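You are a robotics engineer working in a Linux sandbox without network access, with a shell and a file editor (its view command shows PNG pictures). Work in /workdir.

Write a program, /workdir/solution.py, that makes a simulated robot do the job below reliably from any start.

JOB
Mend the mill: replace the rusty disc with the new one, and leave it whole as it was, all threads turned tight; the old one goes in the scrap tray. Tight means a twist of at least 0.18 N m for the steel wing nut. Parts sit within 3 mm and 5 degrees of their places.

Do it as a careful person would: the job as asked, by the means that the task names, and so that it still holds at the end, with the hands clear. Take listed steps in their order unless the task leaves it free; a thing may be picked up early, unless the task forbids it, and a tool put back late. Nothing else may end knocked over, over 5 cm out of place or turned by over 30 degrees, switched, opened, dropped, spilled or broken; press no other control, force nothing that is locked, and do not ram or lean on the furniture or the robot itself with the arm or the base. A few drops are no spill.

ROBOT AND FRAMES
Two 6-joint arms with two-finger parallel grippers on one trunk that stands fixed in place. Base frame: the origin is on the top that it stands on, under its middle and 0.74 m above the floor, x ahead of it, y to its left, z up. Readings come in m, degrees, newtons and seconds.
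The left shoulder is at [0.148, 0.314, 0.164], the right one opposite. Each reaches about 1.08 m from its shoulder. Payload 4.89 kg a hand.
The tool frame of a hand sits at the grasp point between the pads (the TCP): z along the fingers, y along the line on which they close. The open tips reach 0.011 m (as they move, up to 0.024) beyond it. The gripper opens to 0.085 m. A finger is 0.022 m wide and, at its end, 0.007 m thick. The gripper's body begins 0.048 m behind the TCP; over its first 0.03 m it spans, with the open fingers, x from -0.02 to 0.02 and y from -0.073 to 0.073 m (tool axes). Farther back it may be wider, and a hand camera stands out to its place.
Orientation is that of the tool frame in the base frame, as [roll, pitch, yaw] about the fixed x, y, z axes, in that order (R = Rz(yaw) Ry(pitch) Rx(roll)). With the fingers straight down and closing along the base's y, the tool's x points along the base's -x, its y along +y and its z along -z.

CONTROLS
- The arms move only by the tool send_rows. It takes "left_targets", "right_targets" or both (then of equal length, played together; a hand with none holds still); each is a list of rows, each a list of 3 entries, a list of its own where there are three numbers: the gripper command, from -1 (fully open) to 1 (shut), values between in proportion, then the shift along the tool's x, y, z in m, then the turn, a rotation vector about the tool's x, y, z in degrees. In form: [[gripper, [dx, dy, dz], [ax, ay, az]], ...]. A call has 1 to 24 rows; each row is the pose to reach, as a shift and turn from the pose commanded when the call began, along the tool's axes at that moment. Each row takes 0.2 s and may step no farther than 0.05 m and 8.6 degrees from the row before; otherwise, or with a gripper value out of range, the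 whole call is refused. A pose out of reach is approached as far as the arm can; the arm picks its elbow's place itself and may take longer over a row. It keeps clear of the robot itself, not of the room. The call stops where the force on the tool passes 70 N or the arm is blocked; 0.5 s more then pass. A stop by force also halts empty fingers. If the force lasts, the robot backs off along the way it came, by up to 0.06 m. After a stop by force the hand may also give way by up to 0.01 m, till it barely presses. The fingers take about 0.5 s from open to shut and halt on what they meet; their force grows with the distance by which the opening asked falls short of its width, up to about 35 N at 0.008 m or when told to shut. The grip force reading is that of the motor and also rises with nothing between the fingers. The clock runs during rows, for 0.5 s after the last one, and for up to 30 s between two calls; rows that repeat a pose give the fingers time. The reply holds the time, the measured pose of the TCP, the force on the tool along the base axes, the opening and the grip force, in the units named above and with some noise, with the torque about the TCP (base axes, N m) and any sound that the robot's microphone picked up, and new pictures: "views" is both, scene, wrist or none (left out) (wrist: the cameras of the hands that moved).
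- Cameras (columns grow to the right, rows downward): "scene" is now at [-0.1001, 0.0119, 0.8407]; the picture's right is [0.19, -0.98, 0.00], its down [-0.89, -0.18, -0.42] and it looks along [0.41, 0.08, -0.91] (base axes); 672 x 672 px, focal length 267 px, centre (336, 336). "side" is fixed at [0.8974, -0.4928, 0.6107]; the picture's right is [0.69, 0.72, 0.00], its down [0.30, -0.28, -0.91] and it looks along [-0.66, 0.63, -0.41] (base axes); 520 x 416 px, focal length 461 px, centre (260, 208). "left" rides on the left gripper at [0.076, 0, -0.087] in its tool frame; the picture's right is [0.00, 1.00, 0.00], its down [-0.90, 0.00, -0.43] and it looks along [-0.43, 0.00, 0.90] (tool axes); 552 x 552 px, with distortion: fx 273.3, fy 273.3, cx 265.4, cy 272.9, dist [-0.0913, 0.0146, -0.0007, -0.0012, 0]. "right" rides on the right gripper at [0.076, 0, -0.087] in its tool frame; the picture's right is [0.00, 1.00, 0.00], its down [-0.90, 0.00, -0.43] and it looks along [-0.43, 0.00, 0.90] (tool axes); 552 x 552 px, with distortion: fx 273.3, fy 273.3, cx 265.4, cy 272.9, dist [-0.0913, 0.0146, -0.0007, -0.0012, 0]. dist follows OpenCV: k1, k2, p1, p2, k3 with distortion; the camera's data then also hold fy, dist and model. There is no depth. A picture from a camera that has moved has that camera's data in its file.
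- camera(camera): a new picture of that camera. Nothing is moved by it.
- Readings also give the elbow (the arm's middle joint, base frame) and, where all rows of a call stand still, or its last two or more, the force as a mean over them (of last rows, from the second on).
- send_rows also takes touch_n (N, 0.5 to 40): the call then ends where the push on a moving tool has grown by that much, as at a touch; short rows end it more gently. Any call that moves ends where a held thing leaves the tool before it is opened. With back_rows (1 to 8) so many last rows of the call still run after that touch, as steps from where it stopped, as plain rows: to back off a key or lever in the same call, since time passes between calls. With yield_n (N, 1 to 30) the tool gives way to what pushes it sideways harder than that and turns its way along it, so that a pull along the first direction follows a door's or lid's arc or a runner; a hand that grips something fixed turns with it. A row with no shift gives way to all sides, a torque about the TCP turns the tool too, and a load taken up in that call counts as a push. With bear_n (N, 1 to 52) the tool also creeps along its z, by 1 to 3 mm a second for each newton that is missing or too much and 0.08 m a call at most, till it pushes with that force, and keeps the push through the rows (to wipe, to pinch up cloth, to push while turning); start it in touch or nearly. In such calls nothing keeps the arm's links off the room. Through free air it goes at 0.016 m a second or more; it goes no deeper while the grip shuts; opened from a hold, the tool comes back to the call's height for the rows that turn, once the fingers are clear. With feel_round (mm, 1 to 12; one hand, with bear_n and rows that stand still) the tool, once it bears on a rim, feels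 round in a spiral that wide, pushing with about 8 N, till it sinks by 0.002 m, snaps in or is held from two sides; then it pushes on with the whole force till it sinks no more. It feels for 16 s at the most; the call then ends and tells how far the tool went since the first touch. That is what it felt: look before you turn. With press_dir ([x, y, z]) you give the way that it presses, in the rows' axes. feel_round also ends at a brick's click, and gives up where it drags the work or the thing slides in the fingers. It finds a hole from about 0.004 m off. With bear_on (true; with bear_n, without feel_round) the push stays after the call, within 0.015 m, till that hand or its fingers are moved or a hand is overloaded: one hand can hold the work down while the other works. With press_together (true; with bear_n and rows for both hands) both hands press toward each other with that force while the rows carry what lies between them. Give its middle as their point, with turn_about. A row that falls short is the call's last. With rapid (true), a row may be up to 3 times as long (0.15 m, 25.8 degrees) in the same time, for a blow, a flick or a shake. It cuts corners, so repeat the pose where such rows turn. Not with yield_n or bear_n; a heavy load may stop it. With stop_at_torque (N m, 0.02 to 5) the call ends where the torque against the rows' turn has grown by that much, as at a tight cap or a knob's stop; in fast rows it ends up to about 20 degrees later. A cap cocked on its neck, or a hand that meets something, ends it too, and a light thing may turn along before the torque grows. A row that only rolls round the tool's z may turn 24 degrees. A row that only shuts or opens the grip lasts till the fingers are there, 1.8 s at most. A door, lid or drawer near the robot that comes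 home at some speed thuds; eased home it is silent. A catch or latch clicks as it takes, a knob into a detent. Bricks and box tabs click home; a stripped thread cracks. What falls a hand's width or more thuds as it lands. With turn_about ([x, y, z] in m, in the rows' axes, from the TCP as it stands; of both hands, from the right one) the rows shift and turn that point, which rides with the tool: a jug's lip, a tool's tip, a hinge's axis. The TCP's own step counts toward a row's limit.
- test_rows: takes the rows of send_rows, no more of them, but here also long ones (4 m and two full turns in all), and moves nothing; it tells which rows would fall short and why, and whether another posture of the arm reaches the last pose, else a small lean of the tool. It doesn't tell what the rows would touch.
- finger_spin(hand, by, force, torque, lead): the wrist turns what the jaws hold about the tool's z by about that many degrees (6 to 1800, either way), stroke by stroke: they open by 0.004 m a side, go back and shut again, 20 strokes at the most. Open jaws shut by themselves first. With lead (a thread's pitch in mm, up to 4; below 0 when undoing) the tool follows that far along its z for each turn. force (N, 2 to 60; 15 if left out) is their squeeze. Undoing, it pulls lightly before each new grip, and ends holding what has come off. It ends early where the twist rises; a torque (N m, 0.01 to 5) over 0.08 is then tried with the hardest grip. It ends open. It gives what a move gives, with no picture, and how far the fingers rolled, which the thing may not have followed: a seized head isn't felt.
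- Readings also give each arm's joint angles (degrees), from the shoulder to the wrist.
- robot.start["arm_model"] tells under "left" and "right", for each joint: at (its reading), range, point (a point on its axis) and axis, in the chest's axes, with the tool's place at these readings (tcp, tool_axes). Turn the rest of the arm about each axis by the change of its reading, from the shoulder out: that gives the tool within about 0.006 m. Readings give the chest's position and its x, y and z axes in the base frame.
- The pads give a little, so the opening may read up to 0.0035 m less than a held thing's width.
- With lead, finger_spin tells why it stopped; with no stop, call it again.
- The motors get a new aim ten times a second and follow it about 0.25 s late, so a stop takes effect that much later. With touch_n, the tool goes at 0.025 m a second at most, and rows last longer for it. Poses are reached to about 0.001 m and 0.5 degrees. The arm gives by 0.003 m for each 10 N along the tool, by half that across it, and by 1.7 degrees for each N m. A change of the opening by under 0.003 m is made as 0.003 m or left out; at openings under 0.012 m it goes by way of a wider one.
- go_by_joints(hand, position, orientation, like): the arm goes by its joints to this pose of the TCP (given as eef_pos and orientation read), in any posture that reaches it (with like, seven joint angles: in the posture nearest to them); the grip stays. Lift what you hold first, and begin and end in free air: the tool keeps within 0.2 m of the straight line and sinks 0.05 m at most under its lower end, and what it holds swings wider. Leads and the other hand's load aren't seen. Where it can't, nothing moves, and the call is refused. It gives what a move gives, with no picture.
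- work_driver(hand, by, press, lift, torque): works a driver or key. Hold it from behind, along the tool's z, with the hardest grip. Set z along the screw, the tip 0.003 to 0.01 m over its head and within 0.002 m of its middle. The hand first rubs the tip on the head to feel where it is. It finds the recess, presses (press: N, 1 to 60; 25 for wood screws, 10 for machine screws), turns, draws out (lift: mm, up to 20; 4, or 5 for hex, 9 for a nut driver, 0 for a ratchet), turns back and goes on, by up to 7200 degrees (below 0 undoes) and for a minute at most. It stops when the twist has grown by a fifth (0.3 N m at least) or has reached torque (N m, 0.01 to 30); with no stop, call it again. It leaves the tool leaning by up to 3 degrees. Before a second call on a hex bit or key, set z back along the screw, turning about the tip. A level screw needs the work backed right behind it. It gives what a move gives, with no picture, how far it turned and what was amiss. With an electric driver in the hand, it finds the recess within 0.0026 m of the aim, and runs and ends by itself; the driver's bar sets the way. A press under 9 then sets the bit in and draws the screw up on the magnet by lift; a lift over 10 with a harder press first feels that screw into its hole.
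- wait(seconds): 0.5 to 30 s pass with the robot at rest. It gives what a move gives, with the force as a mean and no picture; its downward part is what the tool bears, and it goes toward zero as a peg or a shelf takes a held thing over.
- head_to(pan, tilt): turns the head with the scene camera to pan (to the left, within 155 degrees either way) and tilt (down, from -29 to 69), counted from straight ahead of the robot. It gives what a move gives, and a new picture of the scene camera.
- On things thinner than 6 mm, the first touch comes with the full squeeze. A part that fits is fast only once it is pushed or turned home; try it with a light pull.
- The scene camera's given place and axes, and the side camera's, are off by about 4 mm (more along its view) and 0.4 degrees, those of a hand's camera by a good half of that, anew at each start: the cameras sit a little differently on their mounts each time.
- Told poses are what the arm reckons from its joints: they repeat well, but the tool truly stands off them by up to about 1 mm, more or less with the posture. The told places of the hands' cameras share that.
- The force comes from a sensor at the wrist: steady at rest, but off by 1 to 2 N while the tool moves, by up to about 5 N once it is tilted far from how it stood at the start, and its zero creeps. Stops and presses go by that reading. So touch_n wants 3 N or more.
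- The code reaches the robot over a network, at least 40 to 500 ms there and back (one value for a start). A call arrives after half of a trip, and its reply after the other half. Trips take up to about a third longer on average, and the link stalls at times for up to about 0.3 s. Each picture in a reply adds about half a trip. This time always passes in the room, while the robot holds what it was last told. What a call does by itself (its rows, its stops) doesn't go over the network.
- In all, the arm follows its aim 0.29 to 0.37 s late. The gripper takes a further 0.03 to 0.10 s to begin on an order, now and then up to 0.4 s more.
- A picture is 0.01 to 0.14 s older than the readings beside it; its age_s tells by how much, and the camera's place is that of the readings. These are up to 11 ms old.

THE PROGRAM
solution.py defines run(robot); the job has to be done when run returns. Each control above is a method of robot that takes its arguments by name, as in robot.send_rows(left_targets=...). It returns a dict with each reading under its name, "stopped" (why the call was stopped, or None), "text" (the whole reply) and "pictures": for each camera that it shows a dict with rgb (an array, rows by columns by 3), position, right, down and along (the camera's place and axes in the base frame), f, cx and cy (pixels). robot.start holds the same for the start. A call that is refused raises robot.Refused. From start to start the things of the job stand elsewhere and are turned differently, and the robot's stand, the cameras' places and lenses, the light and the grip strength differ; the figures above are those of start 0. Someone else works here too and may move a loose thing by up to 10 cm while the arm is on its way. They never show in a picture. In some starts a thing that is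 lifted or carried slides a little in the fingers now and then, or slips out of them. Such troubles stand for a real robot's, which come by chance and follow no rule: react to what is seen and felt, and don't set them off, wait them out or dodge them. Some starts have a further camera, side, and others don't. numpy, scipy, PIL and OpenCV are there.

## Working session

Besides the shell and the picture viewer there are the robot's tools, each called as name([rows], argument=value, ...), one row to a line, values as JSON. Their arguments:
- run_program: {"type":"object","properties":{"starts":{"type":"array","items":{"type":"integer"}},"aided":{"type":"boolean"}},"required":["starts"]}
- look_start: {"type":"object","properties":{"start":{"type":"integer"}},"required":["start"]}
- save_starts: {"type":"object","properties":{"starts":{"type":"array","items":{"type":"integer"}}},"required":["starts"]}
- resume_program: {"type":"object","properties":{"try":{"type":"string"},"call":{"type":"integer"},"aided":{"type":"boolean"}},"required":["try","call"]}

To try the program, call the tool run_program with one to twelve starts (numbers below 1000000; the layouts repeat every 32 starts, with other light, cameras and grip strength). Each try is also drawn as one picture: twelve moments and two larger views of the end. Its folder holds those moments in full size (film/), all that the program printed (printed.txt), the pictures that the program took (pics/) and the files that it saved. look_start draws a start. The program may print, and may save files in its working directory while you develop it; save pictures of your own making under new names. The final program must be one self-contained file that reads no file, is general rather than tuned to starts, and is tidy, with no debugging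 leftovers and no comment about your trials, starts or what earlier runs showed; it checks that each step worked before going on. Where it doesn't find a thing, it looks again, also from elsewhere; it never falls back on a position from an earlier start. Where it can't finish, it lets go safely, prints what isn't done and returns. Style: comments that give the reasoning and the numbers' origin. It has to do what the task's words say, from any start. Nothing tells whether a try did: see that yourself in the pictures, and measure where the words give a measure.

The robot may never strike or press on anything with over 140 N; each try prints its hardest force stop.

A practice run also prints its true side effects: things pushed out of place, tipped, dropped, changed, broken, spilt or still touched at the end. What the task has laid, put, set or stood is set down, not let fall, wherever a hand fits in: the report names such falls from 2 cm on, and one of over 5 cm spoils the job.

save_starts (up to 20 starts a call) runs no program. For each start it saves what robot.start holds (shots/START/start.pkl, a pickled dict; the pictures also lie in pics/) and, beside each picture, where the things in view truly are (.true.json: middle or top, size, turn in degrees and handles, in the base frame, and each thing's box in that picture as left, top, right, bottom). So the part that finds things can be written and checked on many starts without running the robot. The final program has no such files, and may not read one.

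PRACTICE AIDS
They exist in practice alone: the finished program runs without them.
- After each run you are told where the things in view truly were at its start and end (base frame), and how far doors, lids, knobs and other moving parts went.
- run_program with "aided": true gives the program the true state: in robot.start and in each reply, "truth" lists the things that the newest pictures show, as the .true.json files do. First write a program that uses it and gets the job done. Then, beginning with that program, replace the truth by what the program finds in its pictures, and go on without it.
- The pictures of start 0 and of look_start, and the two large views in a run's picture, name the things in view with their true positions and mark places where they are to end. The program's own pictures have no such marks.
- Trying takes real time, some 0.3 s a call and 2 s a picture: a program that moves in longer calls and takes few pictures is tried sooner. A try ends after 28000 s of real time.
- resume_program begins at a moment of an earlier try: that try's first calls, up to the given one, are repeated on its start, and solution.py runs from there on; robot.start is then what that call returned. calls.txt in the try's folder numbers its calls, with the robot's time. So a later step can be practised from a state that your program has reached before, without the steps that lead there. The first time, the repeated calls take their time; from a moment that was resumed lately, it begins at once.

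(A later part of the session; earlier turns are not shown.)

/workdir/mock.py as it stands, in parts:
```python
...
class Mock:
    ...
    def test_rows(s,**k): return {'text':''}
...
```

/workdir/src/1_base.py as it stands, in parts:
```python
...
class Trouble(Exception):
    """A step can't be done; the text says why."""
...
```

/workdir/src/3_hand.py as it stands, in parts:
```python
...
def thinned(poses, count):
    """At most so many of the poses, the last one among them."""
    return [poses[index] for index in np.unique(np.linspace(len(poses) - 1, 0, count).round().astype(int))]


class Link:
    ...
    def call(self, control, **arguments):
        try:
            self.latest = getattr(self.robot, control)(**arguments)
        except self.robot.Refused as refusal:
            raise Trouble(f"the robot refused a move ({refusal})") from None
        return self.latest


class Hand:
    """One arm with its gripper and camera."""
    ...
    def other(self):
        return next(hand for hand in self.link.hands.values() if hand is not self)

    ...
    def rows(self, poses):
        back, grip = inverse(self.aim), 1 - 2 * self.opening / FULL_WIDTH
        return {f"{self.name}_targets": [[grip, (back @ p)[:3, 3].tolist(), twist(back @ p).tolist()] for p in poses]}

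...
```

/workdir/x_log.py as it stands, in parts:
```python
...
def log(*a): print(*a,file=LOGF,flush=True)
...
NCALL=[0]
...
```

```bash
cd /workdir && cat x_truth.py x_log.py x_run.py x_mock.py mock.py vis.py
```

```text
# stand-in for the vision module: real look motions, estimates from the truth
import pickle
class Eyes:
    def __init__(s,link): s.link=link;s.n=0;s.shots=[]
    def shoot(s,hand,tag):
        d=s.link.call("camera",camera=hand.name)
        if 'truth' in d:
            p=d['pictures'][hand.name]
            s.shots.append(dict(tag=tag,hand=hand.name,pic=p,truth=tlist(d),all=TRUTH(s.link),tool=hand.pose,width=hand.width,joints={h.name:h.joints for h in s.link.hands.values()},load=hand.load is not None))
            pickle.dump(s.shots,open('shots.pkl','wb'))
    def glance(s,hand,point):
        """Look towards a point from high up without turning the shoulder."""
        now=hand.joints
        grid=np.array(list(product([now[0]],[np.clip(now[1],-8,4)],range(45,96,10),range(0,181,15),range(30,151,15),range(-165,166,15))),float)
        cameras=hand.arm.tools(grid)@CAMERA
        sight=unit(point-cameras[:,:3,3]);wanted=cameras[:,:3,2]*np.cos(0.2)-cameras[:,:3,1]*np.sin(0.2)
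        cost=norm(sight-wanted)*2+abs(cameras[:,2,3]-0.62)*2+norm(cameras[:,:2,3]-point[:2])+norm((grid-now)*SWEEP)*0.2
        room=hand.room()
        for index in np.argsort(cost)[:300]:
            way=between(now,grid[index],0.03)
            if (room(way)>min(0.03,room(now)[0]-0.003)).all():
                hand.travel(hand.arm.tools(grid[index])[0]);return s.shoot(hand,'glance')
        print('no glance',hand.name)
    def look(s,hand,point,distance,tag,unlike=(),without=()):
        solids=post_solids()+[x for h in s.link.hands.values() if h is not hand for x in h.arm.solids(h.joints,h.width)]+[x for k,v in s.link.things.items() if k not in without for x in v]
        cams=[pose(point)@turn(Z,az)@turn(Y,tilt)@turn(X,180)@turn(Z,roll)@shift(z=-distance)@turn(X,-10)
              for tilt,az in [(0,0)]+list(product((20,40),range(0,360,45))) for roll in range(0,360,30)]
        cams=np.array(cams);tools=cams@inverse(CAMERA);q=hand.arm.solve(tools)
        rays=point+(cams[:,None,:3,3]-point)*np.linspace(0.15,1,18)[:,None]
        clear=np.min([x(rays) for x in solids],0)/(np.linspace(0.15,1,18)*distance)
        cost=0.004*np.nan_to_num(norm((q-hand.joints)*SWEEP))+0.1*np.maximum(0.2-clear.min(1),0)+0.004*(1+cams[:,2,2])
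        for c in unlike:
            cost+=0.01*np.maximum(1-np.array([norm(twist(inverse(c)@k)) for k in cams])/120,0)+0.01*np.maximum(1-norm(cams[:,:3,2]-c[:3,2])/0.6,0)
        k,=hand.best([(k,) for k in range(len(cams))],lambda k:[tools[k]],lambda k:cost[k],'look',width=hand.opening)
        hand.travel(tools[k]);s.shoot(hand,tag);return cams[k]
    def survey(s):
        link=s.link;T=TRUTH(link)
        feet=[h.arm.shoulder for h in link.hands.values()]
        link.things['unseen']=[lambda p:np.maximum(p[...,2]-0.3,0.32-np.minimum(*[norm((p-f)[...,:2]) for f in feet]))]
        for hand in link.hands.values(): s.glance(hand,np.array([0.12,np.sign(hand.arm.shoulder[1])*0.08,0.0]))
        del link.things['unseen']
        yk=T['mill yoke'];f=1 if abs(yk['yaw'])<90 else -1
        s.mill=mill_pose(0.1+f*0.024,yk['centre'][1],0 if f>0 else 180)
        s.edge=pose((0.1+f*0.2,yk['centre'][1],0))@turn(Z,0 if f>0 else 180)
        e=s.edge
        link.things['room']=[box(e,(-.7,-.6,-.12),(0,.6,0)),box(e,(-1,-2,-1),(-.71,2,2)),box(e,(-1,-1,-1),(2,-.635,2)),box(e,(-1,.6,-1),(0,2,.06)),box(e,(-1,.8,-1),(0,2,.3)),box(e,(-1,.6,-1),(-.35,2,.3))]
        t=T['nix scrap'];s.tray=pose((*t['top'][:2],0))@turn(Z,t['yaw']);link.things['tray']=tray_solids(s.tray)
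        l=T['leaflet'];link.things['leaflet']=[box(pose((*l['centre'][:2],0))@turn(Z,l['yaw']),(-.22,-.105,0),(.22,.105,.28))]
        s.disc=pose((*T['new disc']['centre'][:2],0));link.things['new disc']=DISC.solids(s.disc)
        link.things["mill"], link.things["yoke"] = mill_solids(s.mill), yoke_solids(s.mill, 0)
        link.things["rusty disc"]=DISC.solids(s.mill@shift(z=DISC_HOME))
        hand=link.hands['right' if f<0 else 'left'];idle=hand.other
        opts=[(idle.arm.tools([a,b,c,d,125,90])[0],a,b) for a in range(-90,121,15) for b in(0,-15) for c in(30,) for d in (120,)]
        out=lambda p,a,b:-0.01*(np.array([-np.sin(np.radians(a)),0,0])@s.mill[:3,2])+abs(b)*1e-5
        goal,a,b=idle.best(opts,lambda p,a,b:[p],out,'park')
        idle.travel(goal);s.hand=hand
        side=np.sign(hand.arm.shoulder[1])
        s.look(hand,carry(s.edge,(-.12,0,0))*(1,0,1)+Y*side*0.17,0.45,'over')
        seen=[]
        for k in range(4): seen.append(s.look(hand,carry(s.mill,(0,0,-0.03)),0.22,'mill',seen,('mill','yoke','rusty disc','room')))
        return hand
    def now(s,name,near=None):
        T=[t for t in tlist(s.link.latest) if t['name']==name] or [TRUTH(s.link)[name]]
        return min(T,key=lambda t:0 if near is None else norm(np.array(t['centre'])-near[:3,3]))
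    def find(s,name,near=None):
        near=s.disc if near is None else near
        s.look(s.hand,near[:3,3],0.22,name,(),(name,'room'))
        t=s.now('steel wing nut' if 'nut' in name else name,near);log('   find',name,t['centre'],t['yaw'],t['tilt'])
        return pose((*t['centre'][:2],0)) if t['tilt']<5 else None
    def find_tray(s):
        s.look(s.hand,s.tray[:3,3],0.27,'tray',(),('tray','room'))
        t=s.now('nix scrap');s.tray=pose((*t['top'][:2],0))@turn(Z,t['yaw']);s.link.things['tray']=tray_solids(s.tray)
# development logging (never part of the final file)
import traceback,time
np.set_printoptions(precision=1,suppress=True,linewidth=200)
LOGF=open('log.txt','w')
def log(*a): print(*a,file=LOGF,flush=True)
def tlist(d):
    t=d.get('truth') or []
    return t.get('things',[]) if isinstance(t,dict) else t
def tshow(d,keys=('nut','disc','yoke')):
    return ' '.join('%s%s/%s/%s'%(x['name'].split()[-1][0] if 'disc' not in x['name'] else x['name'][0].upper(),[round(v*1e3) for v in x['centre']],x.get('tilt'),round(1e3*(x['foot_top_z'][1]-x['foot_top_z'][0]))) for x in tlist(d) if any(k in x['name'] for k in keys)).replace(', ',',')
_call=Link.call
NCALL=[0]
def call(s,control,**k):
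    d=_call(s,control,**k);NCALL[0]+=1
    why=d.get('stopped') or ''
    if 'out of reach' in d['text']: why+=str([l for l in d['text'].split('\n') if 'out of reach' in l])
    snd=[l for l in d['text'].split('\n') if 'sound' in l.lower() or 'hear' in l.lower()]
    h='left' if 'left_targets' in k else 'right'
    if why or snd:
        log('    #%d'%NCALL[0],d['time_s'],why.replace('the force on the tool ','').split(';')[0][11:170].replace('changed by as much as was asked','touch'),snd or '',np.array(d[h+'_eef_pos'])*1e3,d[h+'_wrist_force'],d[h+'_width'])
    if control=='send_rows' and s.hands[h].load is not None and tlist(d):
        P=s.hands[h].pose;t=min((t for t in tlist(d) if 'nut' in t['name'] or 'disc' in t['name']),key=lambda t:norm(t['centre']-P[:3,3]))
        log('      held',d['time_s'],t['name'][:5],carry(inverse(P),t['centre'])*1e3,'at',P[:3,3]*1e3,'tilt',t['tilt'],'w',d[h+'_width'])
    return d
Link.call=call
_allows=Hand.allows
def allows(s,p):
    r=_allows(s,p);NCALL[0]+=1
    if not r: log('    refused by test',p[-1][:3,3]*1e3,sys._getframe(1).f_code.co_name)
    return r
import sys
Hand.allows=allows
def wrap(cls,name):
    f=getattr(cls,name)
    def g(s,*a,**k):
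        r=f(s,*a,**k);d=s.link.latest;h=getattr(s,'hand',None)
        log('  ',name,[x for x in a if isinstance(x,(str,int))],'#%d'%NCALL[0],d['time_s'],'w %.1f'%(h.width*1e3) if h else '',h.reading('wrist_force') if h else '',tshow(d));return r
    setattr(cls,name,g)
for n in('clasp','let_go','push_on'): wrap(Job,n)
_best=Hand.best
def best(s,options,way,cost,purpose,**w):
    o=_best(s,options,way,cost,purpose,**w)
    log('   best',purpose,[int(x if abs(x)>=1 else x*1e3) if np.ndim(x)==0 else (x[:3,3]*1e3).round().tolist() for x in o],'gap %.0f'%(s.gaps([way(*o)],**w)[0]*1e3));return o
Hand.best=best
def TRUTH(link):
    T={t['name']:t for t in tlist(link.robot.start) if 'nut' not in t['name']}
    if T['mill yoke']['centre'][0]>0.1: T['leaflet']={'centre':[-.204,-.198,0],'yaw':90}
    T.setdefault('leaflet',{'centre':[.4,.25,0],'yaw':90})
    return T
def run(robot):
    job=Job(robot)
    for name,f in job.steps():
        try: f()
        except Exception as e:
            print('FAIL',name,repr(e));log('FAIL',name,repr(e),traceback.format_exc(limit=-3))
            job.hand.load=None;job.link.call('wait',seconds=1);log(tshow(job.link.latest))
            try:
                for t in tlist(job.link.latest):
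                    if ('nut' in t['name'] or 'disc' in t['name']) and t['centre'][2]>-.1 and abs(t['centre'][2]-.125)>.005 and t['tilt']>5:
                        seen=[]
                        for k in range(2): seen.append(job.eyes.look(job.hand,np.array(t['centre']),.22,'fallen',seen,('room',)))
            except Trouble as e: log(e)
            return
        log('DONE',name,'#%d'%NCALL[0],job.link.latest['time_s'],tshow(job.link.latest))
    seen=[]
    for k in range(2): seen.append(job.eyes.look(job.hand,carry(job.mill,(0,0,0.02)),.2,'end',seen,('mill','yoke','new disc','nut 1','nut -1','room')))
import sys,time,pickle,numpy as np,mock
src=''.join(open('src/'+f).read() for f in('1_base.py','2_arm.py','3_hand.py','4_world.py'))+open('x_truth.py').read()+open('src/6_job.py').read()
ns={'log':lambda *a:0,'tlist':lambda d:[]};exec(src,ns);ns['WALL2']=int(sys.argv[1])
def alltruth(n):
    T={}
    for m in (n+32*k for k in (0,1,2,3,4,5)): T={**mock.truths(m),**T}
    if n%32==0: T['leaflet']={'centre':[-.204,-.198,0],'yaw':90}
    T.setdefault('leaflet',{'centre':[.4,.25,0],'yaw':90});T.setdefault('nix scrap',{'top':[.08,.22,0],'yaw':90})
    return T
H,J=ns['Hand'],ns['Job']
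ob=H.best
def best(s,options,way,cost,purpose,**w):
    o=ob(s,options,way,cost,purpose,**w);g=s.gaps([way(*o)],**w)[0]
    LOG.append(purpose.split()[0]+':'+','.join(str(int(x if abs(x)>=1 else x*1e3)) if np.ndim(x)==0 else '(%.2f %.2f)'%tuple(x[:2,3]) for x in o)+'|%.0f'%(g*1e3));return o
H.best=best
J.clasp=lambda s,g,n:(s.hand.grip(g),setattr(s.hand,'opening',g))
ns['Eyes'].find=lambda s,name,near=None:(s.look(s.hand,(s.disc if near is None else near)[:3,3],.22,name,(),(name,'room')),s.disc if near is None else near)[1]
J.lower=lambda s,t,n:s.hand.line(t)
def tn(s,side):
    lean=s.pawl_lean(side,-1);s.enter_pawl(side,-1,lean,.006,0);s.hand.line(ns['backed'](s.hand.aim,.045))
J.tighten_nut=tn
def po(s,home,n): s.hand.line(home)
J.push_on=po
if __name__=='__main__':
  for n in map(int,sys.argv[2:]):
    T=alltruth(n)
    if any(k not in T for k in('mill yoke','nix scrap','leaflet','new disc')): print(n,'no truth',list(T));continue
    ns['TRUTH']=lambda l:T;LOG=[];t=time.time();m=mock.Mock(n,ns);job=J(m)
    for name,f in job.steps():
        try: f()
        except ns['Trouble'] as e:
            if 'sticks' in str(e): continue
            LOG.append(f'\n   FAIL {name}: {e}');break
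    print(n,T['mill yoke']['centre'][1],'t',int(m.t),'cpu',int(time.time()-t),' '.join(LOG),flush=True)
"""Kinematic stand-in for the robot, for checking plans offline."""
import pickle,glob,json,numpy as np
from scipy.spatial.transform import Rotation as Rot
def truths(s):
    th={}
    for f in sorted(glob.glob(f'/workdir/shots/{s}/pics/*.true.json')):
        for t in json.load(open(f))['things']:
            if 'nut' not in t['name']: th[t['name']]=t
    return th
class Mock:
    class Refused(Exception): pass
    def __init__(s,n,ns):
        s.start=pickle.load(open(f'/workdir/shots/{n}/start.pkl','rb'));s.d=dict(s.start);s.ns=ns;s.t=0;s.calls=0
        s.arm={h:ns['Arm'](s.start,h) for h in('left','right')}
        s.T={h:ns['pose'](s.d[h+'_eef_pos'],Rot.from_euler('xyz',s.d[h+'_orientation'],degrees=True).as_matrix()) for h in s.arm}
    def send_rows(s,**k):
        s.d=dict(s.d);s.calls+=1
        for h in s.arm:
            rows=k.get(h+'_targets')
            if not rows: continue
            assert len(rows)<=24
            T0=s.T[h];prev=T0
            for g,p,r in rows:
                T=T0@s.ns['pose'](p,Rot.from_rotvec(np.radians(r)).as_matrix());D=np.linalg.inv(prev)@T
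                if np.linalg.norm(D[:3,3])>.05 or np.linalg.norm(s.ns['twist'](D))>8.6: raise s.Refused('step')
                prev=T
            s.T[h]=T;s.t+=.2*len(rows)+.9
            lim=s.arm[h].limits.copy();s.arm[h].limits=lim+[-4,4];q=s.arm[h].solve(T)[0];s.arm[h].limits=lim
            s.d[h+'_eef_pos']=T[:3,3].tolist();s.d[h+'_orientation']=Rot.from_matrix(T[:3,:3]).as_euler('xyz',degrees=True).tolist()
            s.d[h+'_joint angles']=np.insert(q,2,0).tolist();s.d[h+'_width']=(1-g)*.0425
        s.d['time_s']=round(s.t,1);s.d['stopped']=None;s.d['text']='';return s.d
    def test_rows(s,**k): return {'text':''}
    def camera(s,**k): return s.d
if __name__=='__main__':
    import sys,time
    ns={};exec(open('/workdir/solution.py').read(),ns)
    for n in sys.argv[1:]:
        t=time.time();m=Mock(int(n),ns);ns['run'](m);print('start',n,'robot s',m.t,'calls',m.calls,'cpu',round(time.time()-t,1))
import numpy as np, json, cv2, glob
from PIL import Image, ImageDraw
def load(f):
    c=json.load(open(f[:-4]+'.json'))
    for k in('position','right','down','along'): c[k]=np.array(c[k],float)
    c['rgb']=np.array(Image.open(f).convert('RGB'));return c
def proj(c,P):
    Q=np.asarray(P,float)-c['position'];z=Q@c['along'];x=Q@c['right']/z;y=Q@c['down']/z
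    if 'dist' in c:
        k1,k2,p1,p2,k3=c['dist'];r=x*x+y*y;f=1+k1*r+k2*r*r
        x,y=x*f+2*p1*x*y+p2*(r+2*x*x),y*f+p1*(r+2*y*y)+2*p2*x*y
    return np.stack([c['cx']+c['f']*x,c['cy']+c['f']*y],-1)
def rect(c,o,u,v,ur,vr,s=6,grid=10):
    """plane o+a*u+b*v, a,b in mm; b upwards"""
    a=np.arange(ur[0]*s,ur[1]*s)/s;b=np.arange(vr[1]*s,vr[0]*s,-1)/s
    A,B=np.meshgrid(a,b);P=np.array(o)+A[...,None]*np.array(u)/1e3+B[...,None]*np.array(v)/1e3
    m=(proj(c,P)-0.5).astype(np.float32)
    im=cv2.remap(c['rgb'],m[...,0],m[...,1],cv2.INTER_CUBIC)
    I=Image.fromarray(im);d=ImageDraw.Draw(I,'RGBA')
    for g in range(int(np.ceil(ur[0]/grid))*grid,ur[1],grid):
        x=(g-ur[0])*s;d.line([x,0,x,I.height],fill=(0,255,255,70));d.text((x+2,2),str(g),fill=(0,255,255))
    for g in range(int(np.ceil(vr[0]/grid))*grid,vr[1],grid):
        y=(vr[1]-g)*s;d.line([0,y,I.width,y],fill=(0,255,255,70));d.text((2,y+1),str(g),fill=(0,255,255))
    return I
def hcat(ims,cols=None):
    cols=cols or len(ims);w=max(i.width for i in ims);h=max(i.height for i in ims)
    M=Image.new('RGB',(w*cols,h*((len(ims)+cols-1)//cols)))
    for k,i in enumerate(ims): M.paste(i,(k%cols*w,k//cols*h))
    return M
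```

```bash
cd /workdir && python3 - <<'E'
import re
s=open('src/3_hand.py').read()
s=s.replace('''        try:
            self.latest = getattr(self.robot, control)(**arguments)
        except self.robot.Refused as refusal:
            raise Trouble(f"the robot refused a move ({refusal})") from None
        return self.latest
''','''        try:
            reply = getattr(self.robot, control)(**arguments)
        except self.robot.Refused as refusal:
            raise Trouble(f"the robot refused a move ({refusal})") from None
        self.latest = {**self.latest, **reply}         # a picture comes without readings
        return reply
''')
open('src/3_hand.py','w').write(s)
s=open('x_run.py').read()
s=s.replace("job.hand.load=None;job.link","[setattr(h,'load',None) for h in job.link.hands.values()];job.link")
s=s.replace("except Trouble as e: log(e)","except Exception as e: log(e)")
open('x_run.py','w').write(s)
s=open('x_log.py').read()
s=s.replace("if 'out of reach' in d['text']","if 'out of reach' in d.get('text','')").replace("snd=[l for l in d['text']","snd=[l for l in d.get('text','')")
open('x_log.py','w').write(s)
E
./build.sh src/1_base.py src/2_arm.py src/3_hand.py src/4_world.py x_truth.py src/6_job.py x_log.py x_run.py; ls runs | tail -15; df -h /workdir | tail -1; du -sh runs
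```

```text
1156 solution.py
025_start7
026_start26
026_start7
027_start0
027_start1
027_start11
027_start13
027_start17
027_start19
027_start2
027_start20
027_start3
027_start4
027_start5
027_start8
/dev/vda        252G  2.1G   80G   3% /
336M	runs
```

run_program(starts=[3], aided=true)

```text
start 3: the program ran to its end; ended at 218 s after 130 calls; force stops 0; side effects: none; picture: runs/028_start3/film.png
truly, at the start (base frame, m): new disc middle [0.325, 0.02, 0.021], turned 133.0 degrees; mill yoke middle [0.092, 0.1, 0.124], turned 180.0 degrees; steel wing nut middle [0.066, 0.04, 0.125], turned 177.0 degrees; steel wing nut middle [0.066, 0.16, 0.125], turned 177.0 degrees; rusty disc middle [0.108, 0.1, 0.124], turned 0.0 degrees; nix scrap top [0.038, 0.191, 0.004], turned -73.0 degrees; leaflet middle [0.426, 0.418, 0.133], turned -90.0 degrees; hand mill crank middle [0.315, 0.099, 0.053], turned to 0.0 degrees (shut 0.0, open 360.0)
truly, at the end (base frame, m): new disc middle [0.326, 0.021, 0.021], turned 132.0 degrees; mill yoke middle [0.093, 0.1, 0.124], turned -180.0 degrees; steel wing nut middle [0.066, 0.04, 0.125], turned -179.0 degrees; steel wing nut middle [-0.01, -0.1, 0.01], turned 15.0 degrees; rusty disc middle [0.108, 0.1, 0.124], turned 0.0 degrees; nix scrap top [0.038, 0.191, 0.004], turned -73.0 degrees; scrap tray middle [0.038, 0.191, 0.015], turned -73.0 degrees; hand mill crank middle [0.315, 0.099, 0.053], turned to 0.0 degrees (shut 0.0, open 360.0)
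truly, parts that move: hand mill crank turns from 0 (shut) to 360 (open) degrees: 0 at the start, 0 to 0 on the way, 0 at the end
FAIL undo -1 Trouble('there is no room to take a nut off')
```

```bash
cd /workdir && cat runs/028_start3/log.txt | cut -c1-220; cat runs/028_start3/calls.txt | tail -40 | cut -c1-150
```

```text
   best park [[65.0, 26.0, 1028.0], 90, 0] gap 62
   best look [33] gap 84
   best look [9] gap 15
   best look [99] gap 29
   best look [40] gap 38
    refused by test [ 50.2 141.4 229.9] best
   best look [156] gap 46
DONE prepare #31 42.1 N[325,20,21]/0/42 y[92,100,124]/90/25 n[66,40,125]/90/36 n[66,160,125]/90/36 R[108,100,124]/90/84
   best look [8] gap 41
   find new disc [0.325, 0.02, 0.021] 133.0 0
   best pick up the new disc [0, 0, 0] gap 16
   clasp ['new disc'] #43 61.6 w 28.1 [0.  0.7 0.2] N[325,18,21]/0/42 y[92,100,124]/90/25 n[66,40,125]/90/36 n[66,160,125]/90/36 R[108,100,124]/90/84
      held 63.1 new d [-0.2  0.4 36.4] at [325.   18.3  59.4] tilt 0 w 0.0281
    refused by test [ -20.  -118.3   58.8] best
   best stand the new disc [[-10.0, -120.0, 0.0], -90] gap 12
    refused by test [ -10.  -120.    70.2] travel
    refused by test [ -10.  -120.    70.2] travel
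    refused by test [ -10.  -120.    70.2] travel
    refused by test [ -10.  -120.    70.2] travel
AGAIN no free way was found for the right arm
   let_go [] #51 70.3 w 60.5 [ 0.3 -0.4 -0.5] N[325,18,21]/0/42 y[92,100,124]/90/25 n[66,40,125]/90/36 n[66,160,125]/90/36 R[108,100,124]/90/84
   best look [15] gap 18
   find new disc [0.325, 0.018, 0.021] 133.0 0
   best pick up the new disc [0, 0, 0] gap 17
   clasp ['new disc'] #62 81.8 w 28.1 [-0.7  0.9 -0.4] N[325,17,21]/0/42 y[92,100,124]/90/25 n[66,40,125]/90/36 n[66,160,125]/90/36 R[108,100,124]/90/84
      held 83.3 new d [ 0.2  0.8 18.8] at [324.8  16.8  59.8] tilt 0 w 0.0281
    refused by test [ -20.  -118.3   58.8] best
   best stand the new disc [[-10.0, -120.0, 0.0], -90] gap 12
    refused by test [ -10.  -120.    70.2] travel
    refused by test [ -10.  -120.    70.2] travel
    refused by test [ -10.  -120.    70.2] travel
    refused by test [ -10.  -120.    70.2] travel
AGAIN no free way was found for the right arm
   let_go [] #70 90.6 w 60.5 [ 0.1  0.3 -0.3] N[325,17,21]/0/42 y[92,100,124]/90/25 n[66,40,125]/90/36 n[66,160,125]/90/36 R[108,100,124]/90/84
   best look [15] gap 18
   find new disc [0.325, 0.017, 0.021] 132.0 0
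   best pick up the new disc [0, 0, 0] gap 18
   clasp ['new disc'] #82 103.3 w 28.1 [-0.1  0.   0.4] N[325,17,21]/0/42 y[92,100,124]/90/25 n[66,40,125]/90/36 n[66,160,125]/90/36 R[108,100,124]/90/84
      held 104.9 new d [ 0.   0.6 18.8] at [325.   17.6  59.8] tilt 0 w 0.0281
    refused by test [ -20.  -118.3   58.8] best
   best stand the new disc [[-10.0, -120.0, 0.0], -90] gap 12
    refused by test [ -10.  -120.    70.2] travel
    refused by test [ -10.  -120.    70.2] travel
    refused by test [ -10.  -120.    70.2] travel
    refused by test [ -10.  -120.    70.2] travel
AGAIN no free way was found for the right arm
   let_go [] #90 112.7 w 60.5 [-0.3 -0.2 -0.3] N[326,21,21]/0/42 y[92,100,124]/90/25 n[66,40,125]/90/36 n[66,160,125]/90/36 R[108,100,124]/90/84
DONE fetch #91 114.4 N[326,21,21]/0/42 y[92,100,124]/90/25 n[66,40,125]/90/36 n[66,160,125]/90/36 R[108,100,124]/90/84
   best take a nut off [75, 10, 17] gap 14
   best turn a nut [0] gap 7
   clasp ['nut'] #112 184.1 w 4.0 [-3.   0.   1.4] N[326,21,21]/0/42 y[93,100,124]/90/25 n[66,40,125]/90/36 n[60,160,125]/90/38 R[108,100,124]/90/84
      held 185.9 steel [11.4  0.3 10.5] at [ 36.3 161.5 132.1] tilt 90 w 0.004
      held 187.4 steel [12.1 -0.3 10.8] at [ 25.5 168.  170.3] tilt 90 w 0.004
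   best stand a nut [[-10.0, -100.0, 0.0]] gap 8
      held 197.4 steel [12.   0.8 10.7] at [  78.  -143.5  191.6] tilt 108 w 0.004
      held 203.1 steel [11.8 -0.2 10.6] at [-18.  -97.5  78.2] tilt 1 w 0.004
      held 204.7 steel [11.5 -0.5 11. ] at [ -16.4 -101.4   55. ] tilt 1 w 0.004
      held 205.7 steel [12.2  0.  10.9] at [ -17.1 -102.    54.6] tilt 0 w 0.004
      held 208.4 steel [11.2 -0.5 10.3] at [ -17.  -101.4   29.5] tilt 0 w 0.004
    #122 211.0 row 9 (right hand): touch  [ -16.8 -101.4   24. ] [-5.7, -0.9, 2.3] 0.004
      held 211.0 steel [11.8 -0.5 10.3] at [ -16.8 -101.4   24. ] tilt 0 w 0.004
   let_go [] #123 212.3 w 32.0 [-5.7 -0.9  1.6] N[326,21,21]/0/42 y[93,100,124]/90/25 n[66,40,125]/90/36 n[-10,-100,10]/0/20 R[108,100,124]/90/84
DONE undo 1 #124 214.0 N[326,21,21]/0/42 y[93,100,124]/90/25 n[66,40,125]/90/36 n[-10,-100,10]/0/20 R[108,100,124]/90/84
    refused by test [ 29.5  62.3 176.5] best
    refused by test [ 22.   65.7 172.8] best
    refused by test [ 30.1  60.2 172. ] best
    refused by test [ 25.8  66.2 173.6] best
    refused by test [ 29.4  57.8 178.3] best
FAIL undo -1 Trouble('there is no room to take a nut off') Traceback (most recent call last):
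  File "solution.py", line 865, in undo_nut
    tilt, slant, depth = hand.best(options, poses,
                         ~~~~~~~~~^^^^^^^^^^^^^^^^
                                   lambda tilt, lean, depth: abs(lean) * 0.00008 + tilt * 0.0004 - depth * 0.4,
                                   ^^^^^^^^^^^^^^^^^^^^^^^^^^^^^^^^^^^^^^^^^^^^^^^^^^^^^^^^^^^^^^^^^^^^^^^^^^^^
                                   "take a nut off", width=[NUT.opening] * 2 + [NUT.gauge] * 2, without=[name])
                                   ^^^^^^^^^^^^^^^^^^^^^^^^^^^^^^^^^^^^^^^^^^^^^^^^^^^^^^^^^^^^^^^^^^^^^^^^^^^^
  File "solution.py", line 1132, in best
    o=_best(s,options,way,cost,purpose,**w)
  File "solution.py", line 459, in best
    raise Trouble(f"there is no room to {purpose}")
<run_path>.Trouble: there is no room to take a nut off

N[326,21,21]/0/42 y[93,100,124]/90/25 n[66,40,125]/90/36 n[-10,-100,10]/0/20 R[108,100,124]/90/84
91 114.4 s send_rows
92 114.8 s test_rows
93 115.1 s test_rows
94 115.8 s test_rows
95 119.9 s send_rows
96 122.1 s send_rows
97 127.7 s send_rows
98 133.4 s send_rows
99 139.1 s send_rows
100 144.8 s send_rows
101 150.5 s send_rows
102 156.1 s send_rows
103 161.8 s send_rows
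104 167.5 s send_rows
105 173.2 s send_rows
106 175.3 s send_rows
107 177.0 s send_rows
108 177.3 s test_rows
109 179.2 s send_rows
110 181.7 s send_rows
111 183.0 s send_rows
112 184.1 s send_rows
113 185.9 s send_rows
114 187.4 s send_rows
115 188.6 s test_rows
116 191.7 s test_rows
117 197.4 s send_rows
118 203.1 s send_rows
119 204.7 s send_rows
120 205.7 s send_rows
121 208.4 s send_rows
122 211.0 s send_rows
123 212.3 s send_rows
124 214.0 s send_rows
125 214.7 s test_rows
126 215.2 s test_rows
127 215.7 s test_rows
128 216.1 s test_rows
129 216.6 s test_rows
130 218.3 s wait
```

```bash
cd /workdir && python3 - <<'E'
s=open('x_log.py').read()
old=s[s.index("_allows=Hand.allows"):s.index("import sys")]
new='''REF=[]
def allows(s,p):
    NCALL[0]+=1;p=thinned(p,24)
    try: text=s.link.robot.test_rows(**s.rows(p))["text"]
    except s.link.robot.Refused as e: text='fall short REFUSED '+str(e)
    r="fall short" not in text
    if not r:
        log('    refused by test #%d'%NCALL[0],p[-1][:3,3]*1e3,sys._getframe(1).f_code.co_name,len(p),text[:600].replace('\\n',' '))
        REF.append(dict(hand=s.name,aim=s.aim,poses=p,text=text,other=s.other.joints,width=s.width,opening=s.opening));pickle.dump(REF,open('refused.pkl','wb'))
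    return r
'''
s=s.replace(old,new).replace("import traceback,time","import traceback,time,pickle")
open('x_log.py','w').write(s)
E
./build.sh src/1_base.py src/2_arm.py src/3_hand.py src/4_world.py x_truth.py src/6_job.py x_log.py x_run.py
```

```text
1161 solution.py
```

run_program(starts=[0,1,2,3,4,5,8,11,13,17,19,20], aided=true)

```text
start 0: the program ran to its end; ended at 12 s after 10 calls; force stops 0; side effects: none; picture: runs/029_start0/film.png
truly, at the start (base frame, m): new disc middle [0.135, 0.173, 0.021], turned -25.0 degrees; mill yoke middle [0.108, 0.1, 0.124], turned 0.0 degrees; steel wing nut middle [0.134, 0.16, 0.125], turned -3.0 degrees; steel wing nut middle [0.134, 0.04, 0.125], turned -3.0 degrees; rusty disc middle [0.092, 0.1, 0.124], turned 180.0 degrees; nix scrap top [0.145, -0.12, 0.004], turned 87.0 degrees
truly, at the end (base frame, m): new disc middle [0.135, 0.173, 0.021], turned -25.0 degrees; mill yoke middle [0.108, 0.1, 0.124], turned 0.0 degrees; steel wing nut middle [0.134, 0.16, 0.125], turned -3.0 degrees; steel wing nut middle [0.134, 0.04, 0.125], turned -3.0 degrees; rusty disc middle [0.092, 0.1, 0.124], turned 180.0 degrees; nix scrap top [0.145, -0.12, 0.004], turned 87.0 degrees
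FAIL prepare Trouble('there is no room to park')

start 1: the program ran to its end; ended at 169 s after 119 calls; force stops 0; side effects: nix nut1 is still touched; picture: runs/029_start1/film.png
truly, at the start (base frame, m): new disc middle [0.109, -0.244, 0.021], turned -148.0 degrees; mill yoke middle [0.092, 0.0, 0.124], turned 180.0 degrees; steel wing nut middle [0.066, -0.06, 0.125], turned 177.0 degrees; steel wing nut middle [0.066, 0.06, 0.125], turned 177.0 degrees; rusty disc middle [0.108, 0.0, 0.124], turned 0.0 degrees; nix scrap top [0.093, 0.232, 0.004], turned -56.0 degrees; leaflet middle [0.376, 0.277, 0.133], turned -73.0 degrees; hand mill crank middle [0.315, -0.001, 0.053], turned to 0.0 degrees (shut 0.0, open 360.0)
truly, at the end (base frame, m): new disc middle [-0.011, -0.141, 0.021], turned -157.0 degrees; mill yoke middle [0.093, 0.0, 0.124], turned -180.0 degrees; steel wing nut middle [0.066, -0.06, 0.125], turned -177.0 degrees; steel wing nut middle [0.046, 0.099, 0.271], turned -46.0 degrees; rusty disc middle [0.108, 0.0, 0.124], turned 0.0 degrees; nix scrap top [0.093, 0.232, 0.004], turned -56.0 degrees; scrap tray middle [0.093, 0.232, 0.015], turned -56.0 degrees; hand mill crank middle [0.315, -0.001, 0.053], turned to 0.0 degrees (shut 0.0, open 360.0); leaflet middle [0.376, 0.277, 0.133], turned -73.0 degrees
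truly, parts that move: hand mill crank turns from 0 (shut) to 360 (open) degrees: 0 at the start, 0 to 0 on the way, 0 at the end
FAIL undo 1 Trouble('there is no room to stand a nut')

start 2: the program ran to its end; ended at 104 s after 82 calls; force stops 0; side effects: none; picture: runs/029_start2/film.png
truly, at the start (base frame, m): new disc middle [0.057, -0.188, 0.021], turned 73.0 degrees; mill yoke middle [0.092, -0.1, 0.124], turned 180.0 degrees; steel wing nut middle [0.066, -0.16, 0.125], turned 177.0 degrees; steel wing nut middle [0.066, -0.04, 0.125], turned 177.0 degrees; rusty disc middle [0.108, -0.1, 0.124], turned 0.0 degrees; nix scrap top [0.168, 0.08, 0.004], turned -84.0 degrees; hand mill crank middle [0.315, -0.101, 0.053], turned to 0.0 degrees (shut 0.0, open 360.0); leaflet middle [0.373, 0.174, 0.133], turned -91.0 degrees
truly, at the end (base frame, m): new disc middle [-0.025, -0.2, 0.021], turned 9.0 degrees; mill yoke middle [0.092, -0.1, 0.124], turned 180.0 degrees; steel wing nut middle [0.066, -0.16, 0.125], turned 177.0 degrees; steel wing nut middle [0.066, -0.04, 0.125], turned 177.0 degrees; rusty disc middle [0.108, -0.1, 0.124], turned 0.0 degrees; nix scrap top [0.168, 0.08, 0.004], turned -84.0 degrees; scrap tray middle [0.168, 0.08, 0.015], turned -84.0 degrees; hand mill crank middle [0.315, -0.101, 0.053], turned to 0.0 degrees (shut 0.0, open 360.0)
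truly, parts that move: hand mill crank turns from 0 (shut) to 360 (open) degrees: 0 at the start, 0 to 0 on the way, 0 at the end
FAIL undo 1 Trouble('there is no room to take a nut off')

start 3: the program ran to its end; ended at 219 s after 127 calls; force stops 0; side effects: none; picture: runs/029_start3/film.png
truly, at the start (base frame, m): new disc middle [0.325, 0.02, 0.021], turned 133.0 degrees; mill yoke middle [0.092, 0.1, 0.124], turned 180.0 degrees; steel wing nut middle [0.066, 0.04, 0.125], turned 177.0 degrees; steel wing nut middle [0.066, 0.16, 0.125], turned 177.0 degrees; rusty disc middle [0.108, 0.1, 0.124], turned 0.0 degrees; nix scrap top [0.038, 0.191, 0.004], turned -73.0 degrees; leaflet middle [0.426, 0.418, 0.133], turned -90.0 degrees; hand mill crank middle [0.315, 0.099, 0.053], turned to 0.0 degrees (shut 0.0, open 360.0)
truly, at the end (base frame, m): new disc middle [0.325, 0.02, 0.021], turned 132.0 degrees; mill yoke middle [0.093, 0.1, 0.124], turned -180.0 degrees; steel wing nut middle [0.066, 0.04, 0.125], turned -177.0 degrees; steel wing nut middle [-0.008, -0.1, 0.01], turned 15.0 degrees; rusty disc middle [0.108, 0.1, 0.124], turned 0.0 degrees; nix scrap top [0.038, 0.191, 0.004], turned -73.0 degrees; scrap tray middle [0.038, 0.191, 0.015], turned -73.0 degrees; hand mill crank middle [0.315, 0.099, 0.053], turned to 0.0 degrees (shut 0.0, open 360.0)
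truly, parts that move: hand mill crank turns from 0 (shut) to 360 (open) degrees: 0 at the start, 0 to 0 on the way, 0 at the end
FAIL undo -1 Trouble('there is no room to take a nut off')

start 4: the program ran to its end; ended at 164 s after 116 calls; force stops 0; side effects: none; picture: runs/029_start4/film.png
truly, at the start (base frame, m): new disc middle [0.301, -0.201, 0.021], turned 93.0 degrees; mill yoke middle [0.093, -0.1, 0.124], turned -180.0 degrees; steel wing nut middle [0.066, -0.16, 0.125], turned 177.0 degrees; steel wing nut middle [0.066, -0.04, 0.125], turned 177.0 degrees; rusty disc middle [0.108, -0.1, 0.124], turned 0.0 degrees; nix scrap top [0.209, 0.169, 0.004], turned -94.0 degrees; hand mill crank middle [0.315, -0.101, 0.053], turned to 0.0 degrees (shut 0.0, open 360.0)
truly, at the end (base frame, m): new disc middle [0.298, -0.2, 0.021], turned 82.0 degrees; mill yoke middle [0.093, -0.1, 0.124], turned -180.0 degrees; steel wing nut middle [0.066, -0.16, 0.125], turned 177.0 degrees; steel wing nut middle [0.066, -0.04, 0.125], turned 177.0 degrees; rusty disc middle [0.108, -0.1, 0.124], turned 0.0 degrees; nix scrap top [0.209, 0.169, 0.004], turned -94.0 degrees; hand mill crank middle [0.315, -0.101, 0.053], turned to 0.0 degrees (shut 0.0, open 360.0); scrap tray middle [0.209, 0.169, 0.015], turned -94.0 degrees
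truly, parts that move: hand mill crank turns from 0 (shut) to 360 (open) degrees: 0 at the start, 0 to 0 on the way, 0 at the end
FAIL undo 1 Trouble('there is no room to take a nut off')

start 5: the program ran to its end; ended at 146 s after 113 calls; force stops 0; side effects: nix nut1 is still touched; picture: runs/029_start5/film.png
truly, at the start (base frame, m): new disc middle [0.1, -0.12, 0.021], turned -95.0 degrees; mill yoke middle [0.092, 0.0, 0.124], turned 180.0 degrees; steel wing nut middle [0.066, -0.06, 0.125], turned 177.0 degrees; steel wing nut middle [0.066, 0.06, 0.125], turned 177.0 degrees; rusty disc middle [0.108, 0.0, 0.124], turned 0.0 degrees; nix scrap top [0.068, 0.186, 0.004], turned -85.0 degrees; leaflet middle [0.474, 0.348, 0.133], turned -109.0 degrees; hand mill crank middle [0.315, -0.001, 0.053], turned to 0.0 degrees (shut 0.0, open 360.0)
truly, at the end (base frame, m): new disc middle [-0.01, -0.119, 0.021], turned -96.0 degrees; mill yoke middle [0.093, 0.0, 0.124], turned -179.0 degrees; steel wing nut middle [0.066, -0.06, 0.125], turned 131.0 degrees; steel wing nut middle [0.047, 0.098, 0.27], turned -47.0 degrees; rusty disc middle [0.108, 0.0, 0.124], turned 0.0 degrees; nix scrap top [0.068, 0.186, 0.004], turned -85.0 degrees; scrap tray middle [0.068, 0.186, 0.015], turned -85.0 degrees; hand mill crank middle [0.315, -0.001, 0.053], turned to 0.0 degrees (shut 0.0, open 360.0)
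truly, parts that move: hand mill crank turns from 0 (shut) to 360 (open) degrees: 0 at the start, 0 to 0 on the way, 0 at the end
FAIL undo 1 Trouble('there is no room to stand a nut')

start 8: the program ran to its end; ended at 172 s after 85 calls; force stops 0; side effects: none; picture: runs/029_start8/film.png
truly, at the start (base frame, m): new disc middle [0.265, -0.275, 0.021], turned -40.0 degrees; mill yoke middle [0.093, -0.1, 0.124], turned -180.0 degrees; steel wing nut middle [0.066, -0.16, 0.125], turned 177.0 degrees; steel wing nut middle [0.066, -0.04, 0.125], turned 177.0 degrees; rusty disc middle [0.108, -0.1, 0.124], turned 0.0 degrees; nix scrap top [0.069, 0.159, 0.004], turned -130.0 degrees; hand mill crank middle [0.315, -0.101, 0.053], turned to 0.0 degrees (shut 0.0, open 360.0); leaflet middle [0.414, 0.13, 0.133], turned -103.0 degrees
truly, at the end (base frame, m): new disc middle [-0.024, -0.12, 0.021], turned 55.0 degrees; mill yoke middle [0.093, -0.1, 0.124], turned -180.0 degrees; steel wing nut middle [0.066, -0.16, 0.125], turned 176.0 degrees; steel wing nut middle [0.077, -0.178, 0.007], turned -66.0 degrees; rusty disc middle [0.108, -0.1, 0.124], turned 0.0 degrees; nix scrap top [0.069, 0.159, 0.004], turned -130.0 degrees; hand mill crank middle [0.315, -0.101, 0.053], turned to 0.0 degrees (shut 0.0, open 360.0); scrap tray middle [0.069, 0.159, 0.015], turned -130.0 degrees
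truly, parts that move: hand mill crank turns from 0 (shut) to 360 (open) degrees: 0 at the start, 0 to 0 on the way, 0 at the end
FAIL undo 1 Dropped('a part slipped out of the fingers')

start 11: the program ran to its end; ended at 178 s after 150 calls; force stops 0; side effects: nix nut1 is still touched; picture: runs/029_start11/film.png
truly, at the start (base frame, m): new disc middle [0.043, -0.166, 0.021], turned 65.0 degrees; mill yoke middle [0.092, 0.0, 0.124], turned 180.0 degrees; steel wing nut middle [0.066, -0.06, 0.125], turned 177.0 degrees; steel wing nut middle [0.066, 0.06, 0.125], turned 177.0 degrees; rusty disc middle [0.108, 0.0, 0.124], turned 0.0 degrees; nix scrap top [0.124, 0.234, 0.004], turned -84.0 degrees; leaflet middle [0.403, 0.245, 0.133], turned -93.0 degrees; hand mill crank middle [0.315, -0.001, 0.053], turned to -0.0 degrees (shut 0.0, open 360.0)
truly, at the end (base frame, m): new disc middle [0.042, -0.167, 0.021], turned 68.0 degrees; mill yoke middle [0.093, 0.0, 0.124], turned -180.0 degrees; steel wing nut middle [0.066, -0.06, 0.125], turned -179.0 degrees; steel wing nut middle [0.048, 0.099, 0.272], turned -46.0 degrees; rusty disc middle [0.108, 0.0, 0.124], turned 0.0 degrees; nix scrap top [0.124, 0.234, 0.004], turned -84.0 degrees; scrap tray middle [0.124, 0.234, 0.015], turned -84.0 degrees; hand mill crank middle [0.315, -0.001, 0.053], turned to -0.0 degrees (shut 0.0, open 360.0); leaflet middle [0.403, 0.245, 0.133], turned -93.0 degrees
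truly, parts that move: hand mill crank turns from 0 (shut) to 360 (open) degrees: -0 at the start, -0 to -0 on the way, -0 at the end
FAIL undo 1 Trouble('there is no room to stand a nut')

start 13: the program ran to its end; ended at 205 s after 134 calls; force stops 0; side effects: none; picture: runs/029_start13/film.png
truly, at the start (base frame, m): new disc middle [0.228, -0.031, 0.021], turned 177.0 degrees; mill yoke middle [0.092, 0.1, 0.124], turned 180.0 degrees; steel wing nut middle [0.066, 0.04, 0.125], turned 177.0 degrees; steel wing nut middle [0.066, 0.16, 0.125], turned 177.0 degrees; rusty disc middle [0.108, 0.1, 0.124], turned 0.0 degrees; nix scrap top [0.046, 0.236, 0.004], turned -51.0 degrees; leaflet middle [0.459, 0.321, 0.133], turned -96.0 degrees
truly, at the end (base frame, m): new disc middle [0.227, -0.035, 0.021], turned 174.0 degrees; mill yoke middle [0.093, 0.1, 0.124], turned -180.0 degrees; steel wing nut middle [0.066, 0.04, 0.125], turned -177.0 degrees; steel wing nut middle [-0.01, -0.101, 0.01], turned 15.0 degrees; rusty disc middle [0.108, 0.1, 0.124], turned 0.0 degrees; nix scrap top [0.046, 0.236, 0.004], turned -51.0 degrees; scrap tray middle [0.046, 0.236, 0.015], turned -51.0 degrees; hand mill crank middle [0.315, 0.099, 0.053], turned to 0.0 degrees (shut 0.0, open 360.0)
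truly, parts that move: hand mill crank turns from 0 (shut) to 360 (open) degrees: 0 at the start, 0 to 0 on the way, 0 at the end
FAIL undo -1 Trouble('there is no room to take a nut off')

start 17: the program ran to its end; ended at 245 s after 166 calls; force stops 0; side effects: nix nut1 is still touched; picture: runs/029_start17/film.png
truly, at the start (base frame, m): new disc middle [0.259, -0.176, 0.021], turned -42.0 degrees; mill yoke middle [0.093, -0.05, 0.124], turned -180.0 degrees; steel wing nut middle [0.066, -0.11, 0.125], turned 177.0 degrees; steel wing nut middle [0.066, 0.01, 0.125], turned 177.0 degrees; rusty disc middle [0.108, -0.05, 0.124], turned 0.0 degrees; nix scrap top [0.04, 0.149, 0.004], turned -95.0 degrees; leaflet middle [0.449, 0.222, 0.133], turned -96.0 degrees; hand mill crank middle [0.315, -0.051, 0.053], turned to 0.0 degrees (shut 0.0, open 360.0)
truly, at the end (base frame, m): new disc middle [0.26, -0.181, 0.021], turned -39.0 degrees; mill yoke middle [0.093, -0.05, 0.124], turned -180.0 degrees; steel wing nut middle [0.066, -0.11, 0.125], turned -176.0 degrees; steel wing nut middle [0.022, 0.092, 0.24], turned -45.0 degrees; rusty disc middle [0.108, -0.05, 0.124], turned 0.0 degrees; nix scrap top [0.04, 0.149, 0.004], turned -95.0 degrees; scrap tray middle [0.04, 0.149, 0.015], turned -95.0 degrees; hand mill crank middle [0.315, -0.051, 0.053], turned to 0.0 degrees (shut 0.0, open 360.0)
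truly, parts that move: hand mill crank turns from 0 (shut) to 360 (open) degrees: 0 at the start, 0 to 0 on the way, 0 at the end
FAIL undo 1 Trouble('there is no room to stand a nut')

start 19: the program ran to its end; ended at 311 s after 179 calls; force stops 0; side effects: nix plate worn is still touched; picture: runs/029_start19/film.png
truly, at the start (base frame, m): new disc middle [0.024, -0.115, 0.021], turned 107.0 degrees; mill yoke middle [0.092, 0.05, 0.124], turned 180.0 degrees; steel wing nut middle [0.066, -0.01, 0.125], turned 177.0 degrees; steel wing nut middle [0.066, 0.11, 0.125], turned 177.0 degrees; rusty disc middle [0.108, 0.05, 0.124], turned 0.0 degrees; nix scrap top [0.066, 0.153, 0.004], turned -81.0 degrees; leaflet middle [0.372, 0.379, 0.133], turned -97.0 degrees
truly, at the end (base frame, m): new disc middle [-0.01, -0.13, 0.021], turned 157.0 degrees; mill yoke middle [0.056, 0.05, 0.124], turned -180.0 degrees; steel wing nut middle [-0.009, -0.29, 0.01], turned -164.0 degrees; steel wing nut middle [-0.025, -0.23, 0.01], turned 30.0 degrees; rusty disc middle [0.088, 0.065, 0.291], turned 96.0 degrees; nix scrap top [0.066, 0.153, 0.004], turned -81.0 degrees; scrap tray middle [0.066, 0.153, 0.015], turned -81.0 degrees; hand mill crank middle [0.315, 0.049, 0.053], turned to 0.0 degrees (shut 0.0, open 360.0)
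truly, parts that move: hand mill crank turns from 0 (shut) to 360 (open) degrees: 0 at the start, 0 to 0 on the way, 0 at the end
FAIL scrap Trouble('there is no room to reach into the tray')

start 20: the program ran to its end; ended at 171 s after 112 calls; force stops 0; side effects: nix nut1 is still touched; picture: runs/029_start20/film.png
truly, at the start (base frame, m): new disc middle [0.25, -0.291, 0.021], turned -31.0 degrees; mill yoke middle [0.093, -0.05, 0.124], turned -180.0 degrees; steel wing nut middle [0.066, -0.11, 0.125], turned 177.0 degrees; steel wing nut middle [0.066, 0.01, 0.125], turned 177.0 degrees; rusty disc middle [0.108, -0.05, 0.124], turned 0.0 degrees; nix scrap top [0.133, 0.13, 0.004], turned -84.0 degrees; leaflet middle [0.448, 0.228, 0.133], turned -89.0 degrees; hand mill crank middle [0.315, -0.051, 0.053], turned to 0.0 degrees (shut 0.0, open 360.0)
truly, at the end (base frame, m): new disc middle [-0.01, -0.171, 0.021], turned 44.0 degrees; mill yoke middle [0.093, -0.05, 0.124], turned -180.0 degrees; steel wing nut middle [0.066, -0.11, 0.125], turned 179.0 degrees; steel wing nut middle [0.024, 0.093, 0.241], turned -45.0 degrees; rusty disc middle [0.108, -0.05, 0.124], turned 0.0 degrees; nix scrap top [0.133, 0.13, 0.004], turned -84.0 degrees; scrap tray middle [0.133, 0.13, 0.015], turned -84.0 degrees; hand mill crank middle [0.315, -0.051, 0.053], turned to 0.0 degrees (shut 0.0, open 360.0)
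truly, parts that move: hand mill crank turns from 0 (shut) to 360 (open) degrees: 0 at the start, 0 to 0 on the way, 0 at the end
FAIL undo 1 Trouble('there is no room to stand a nut')
```

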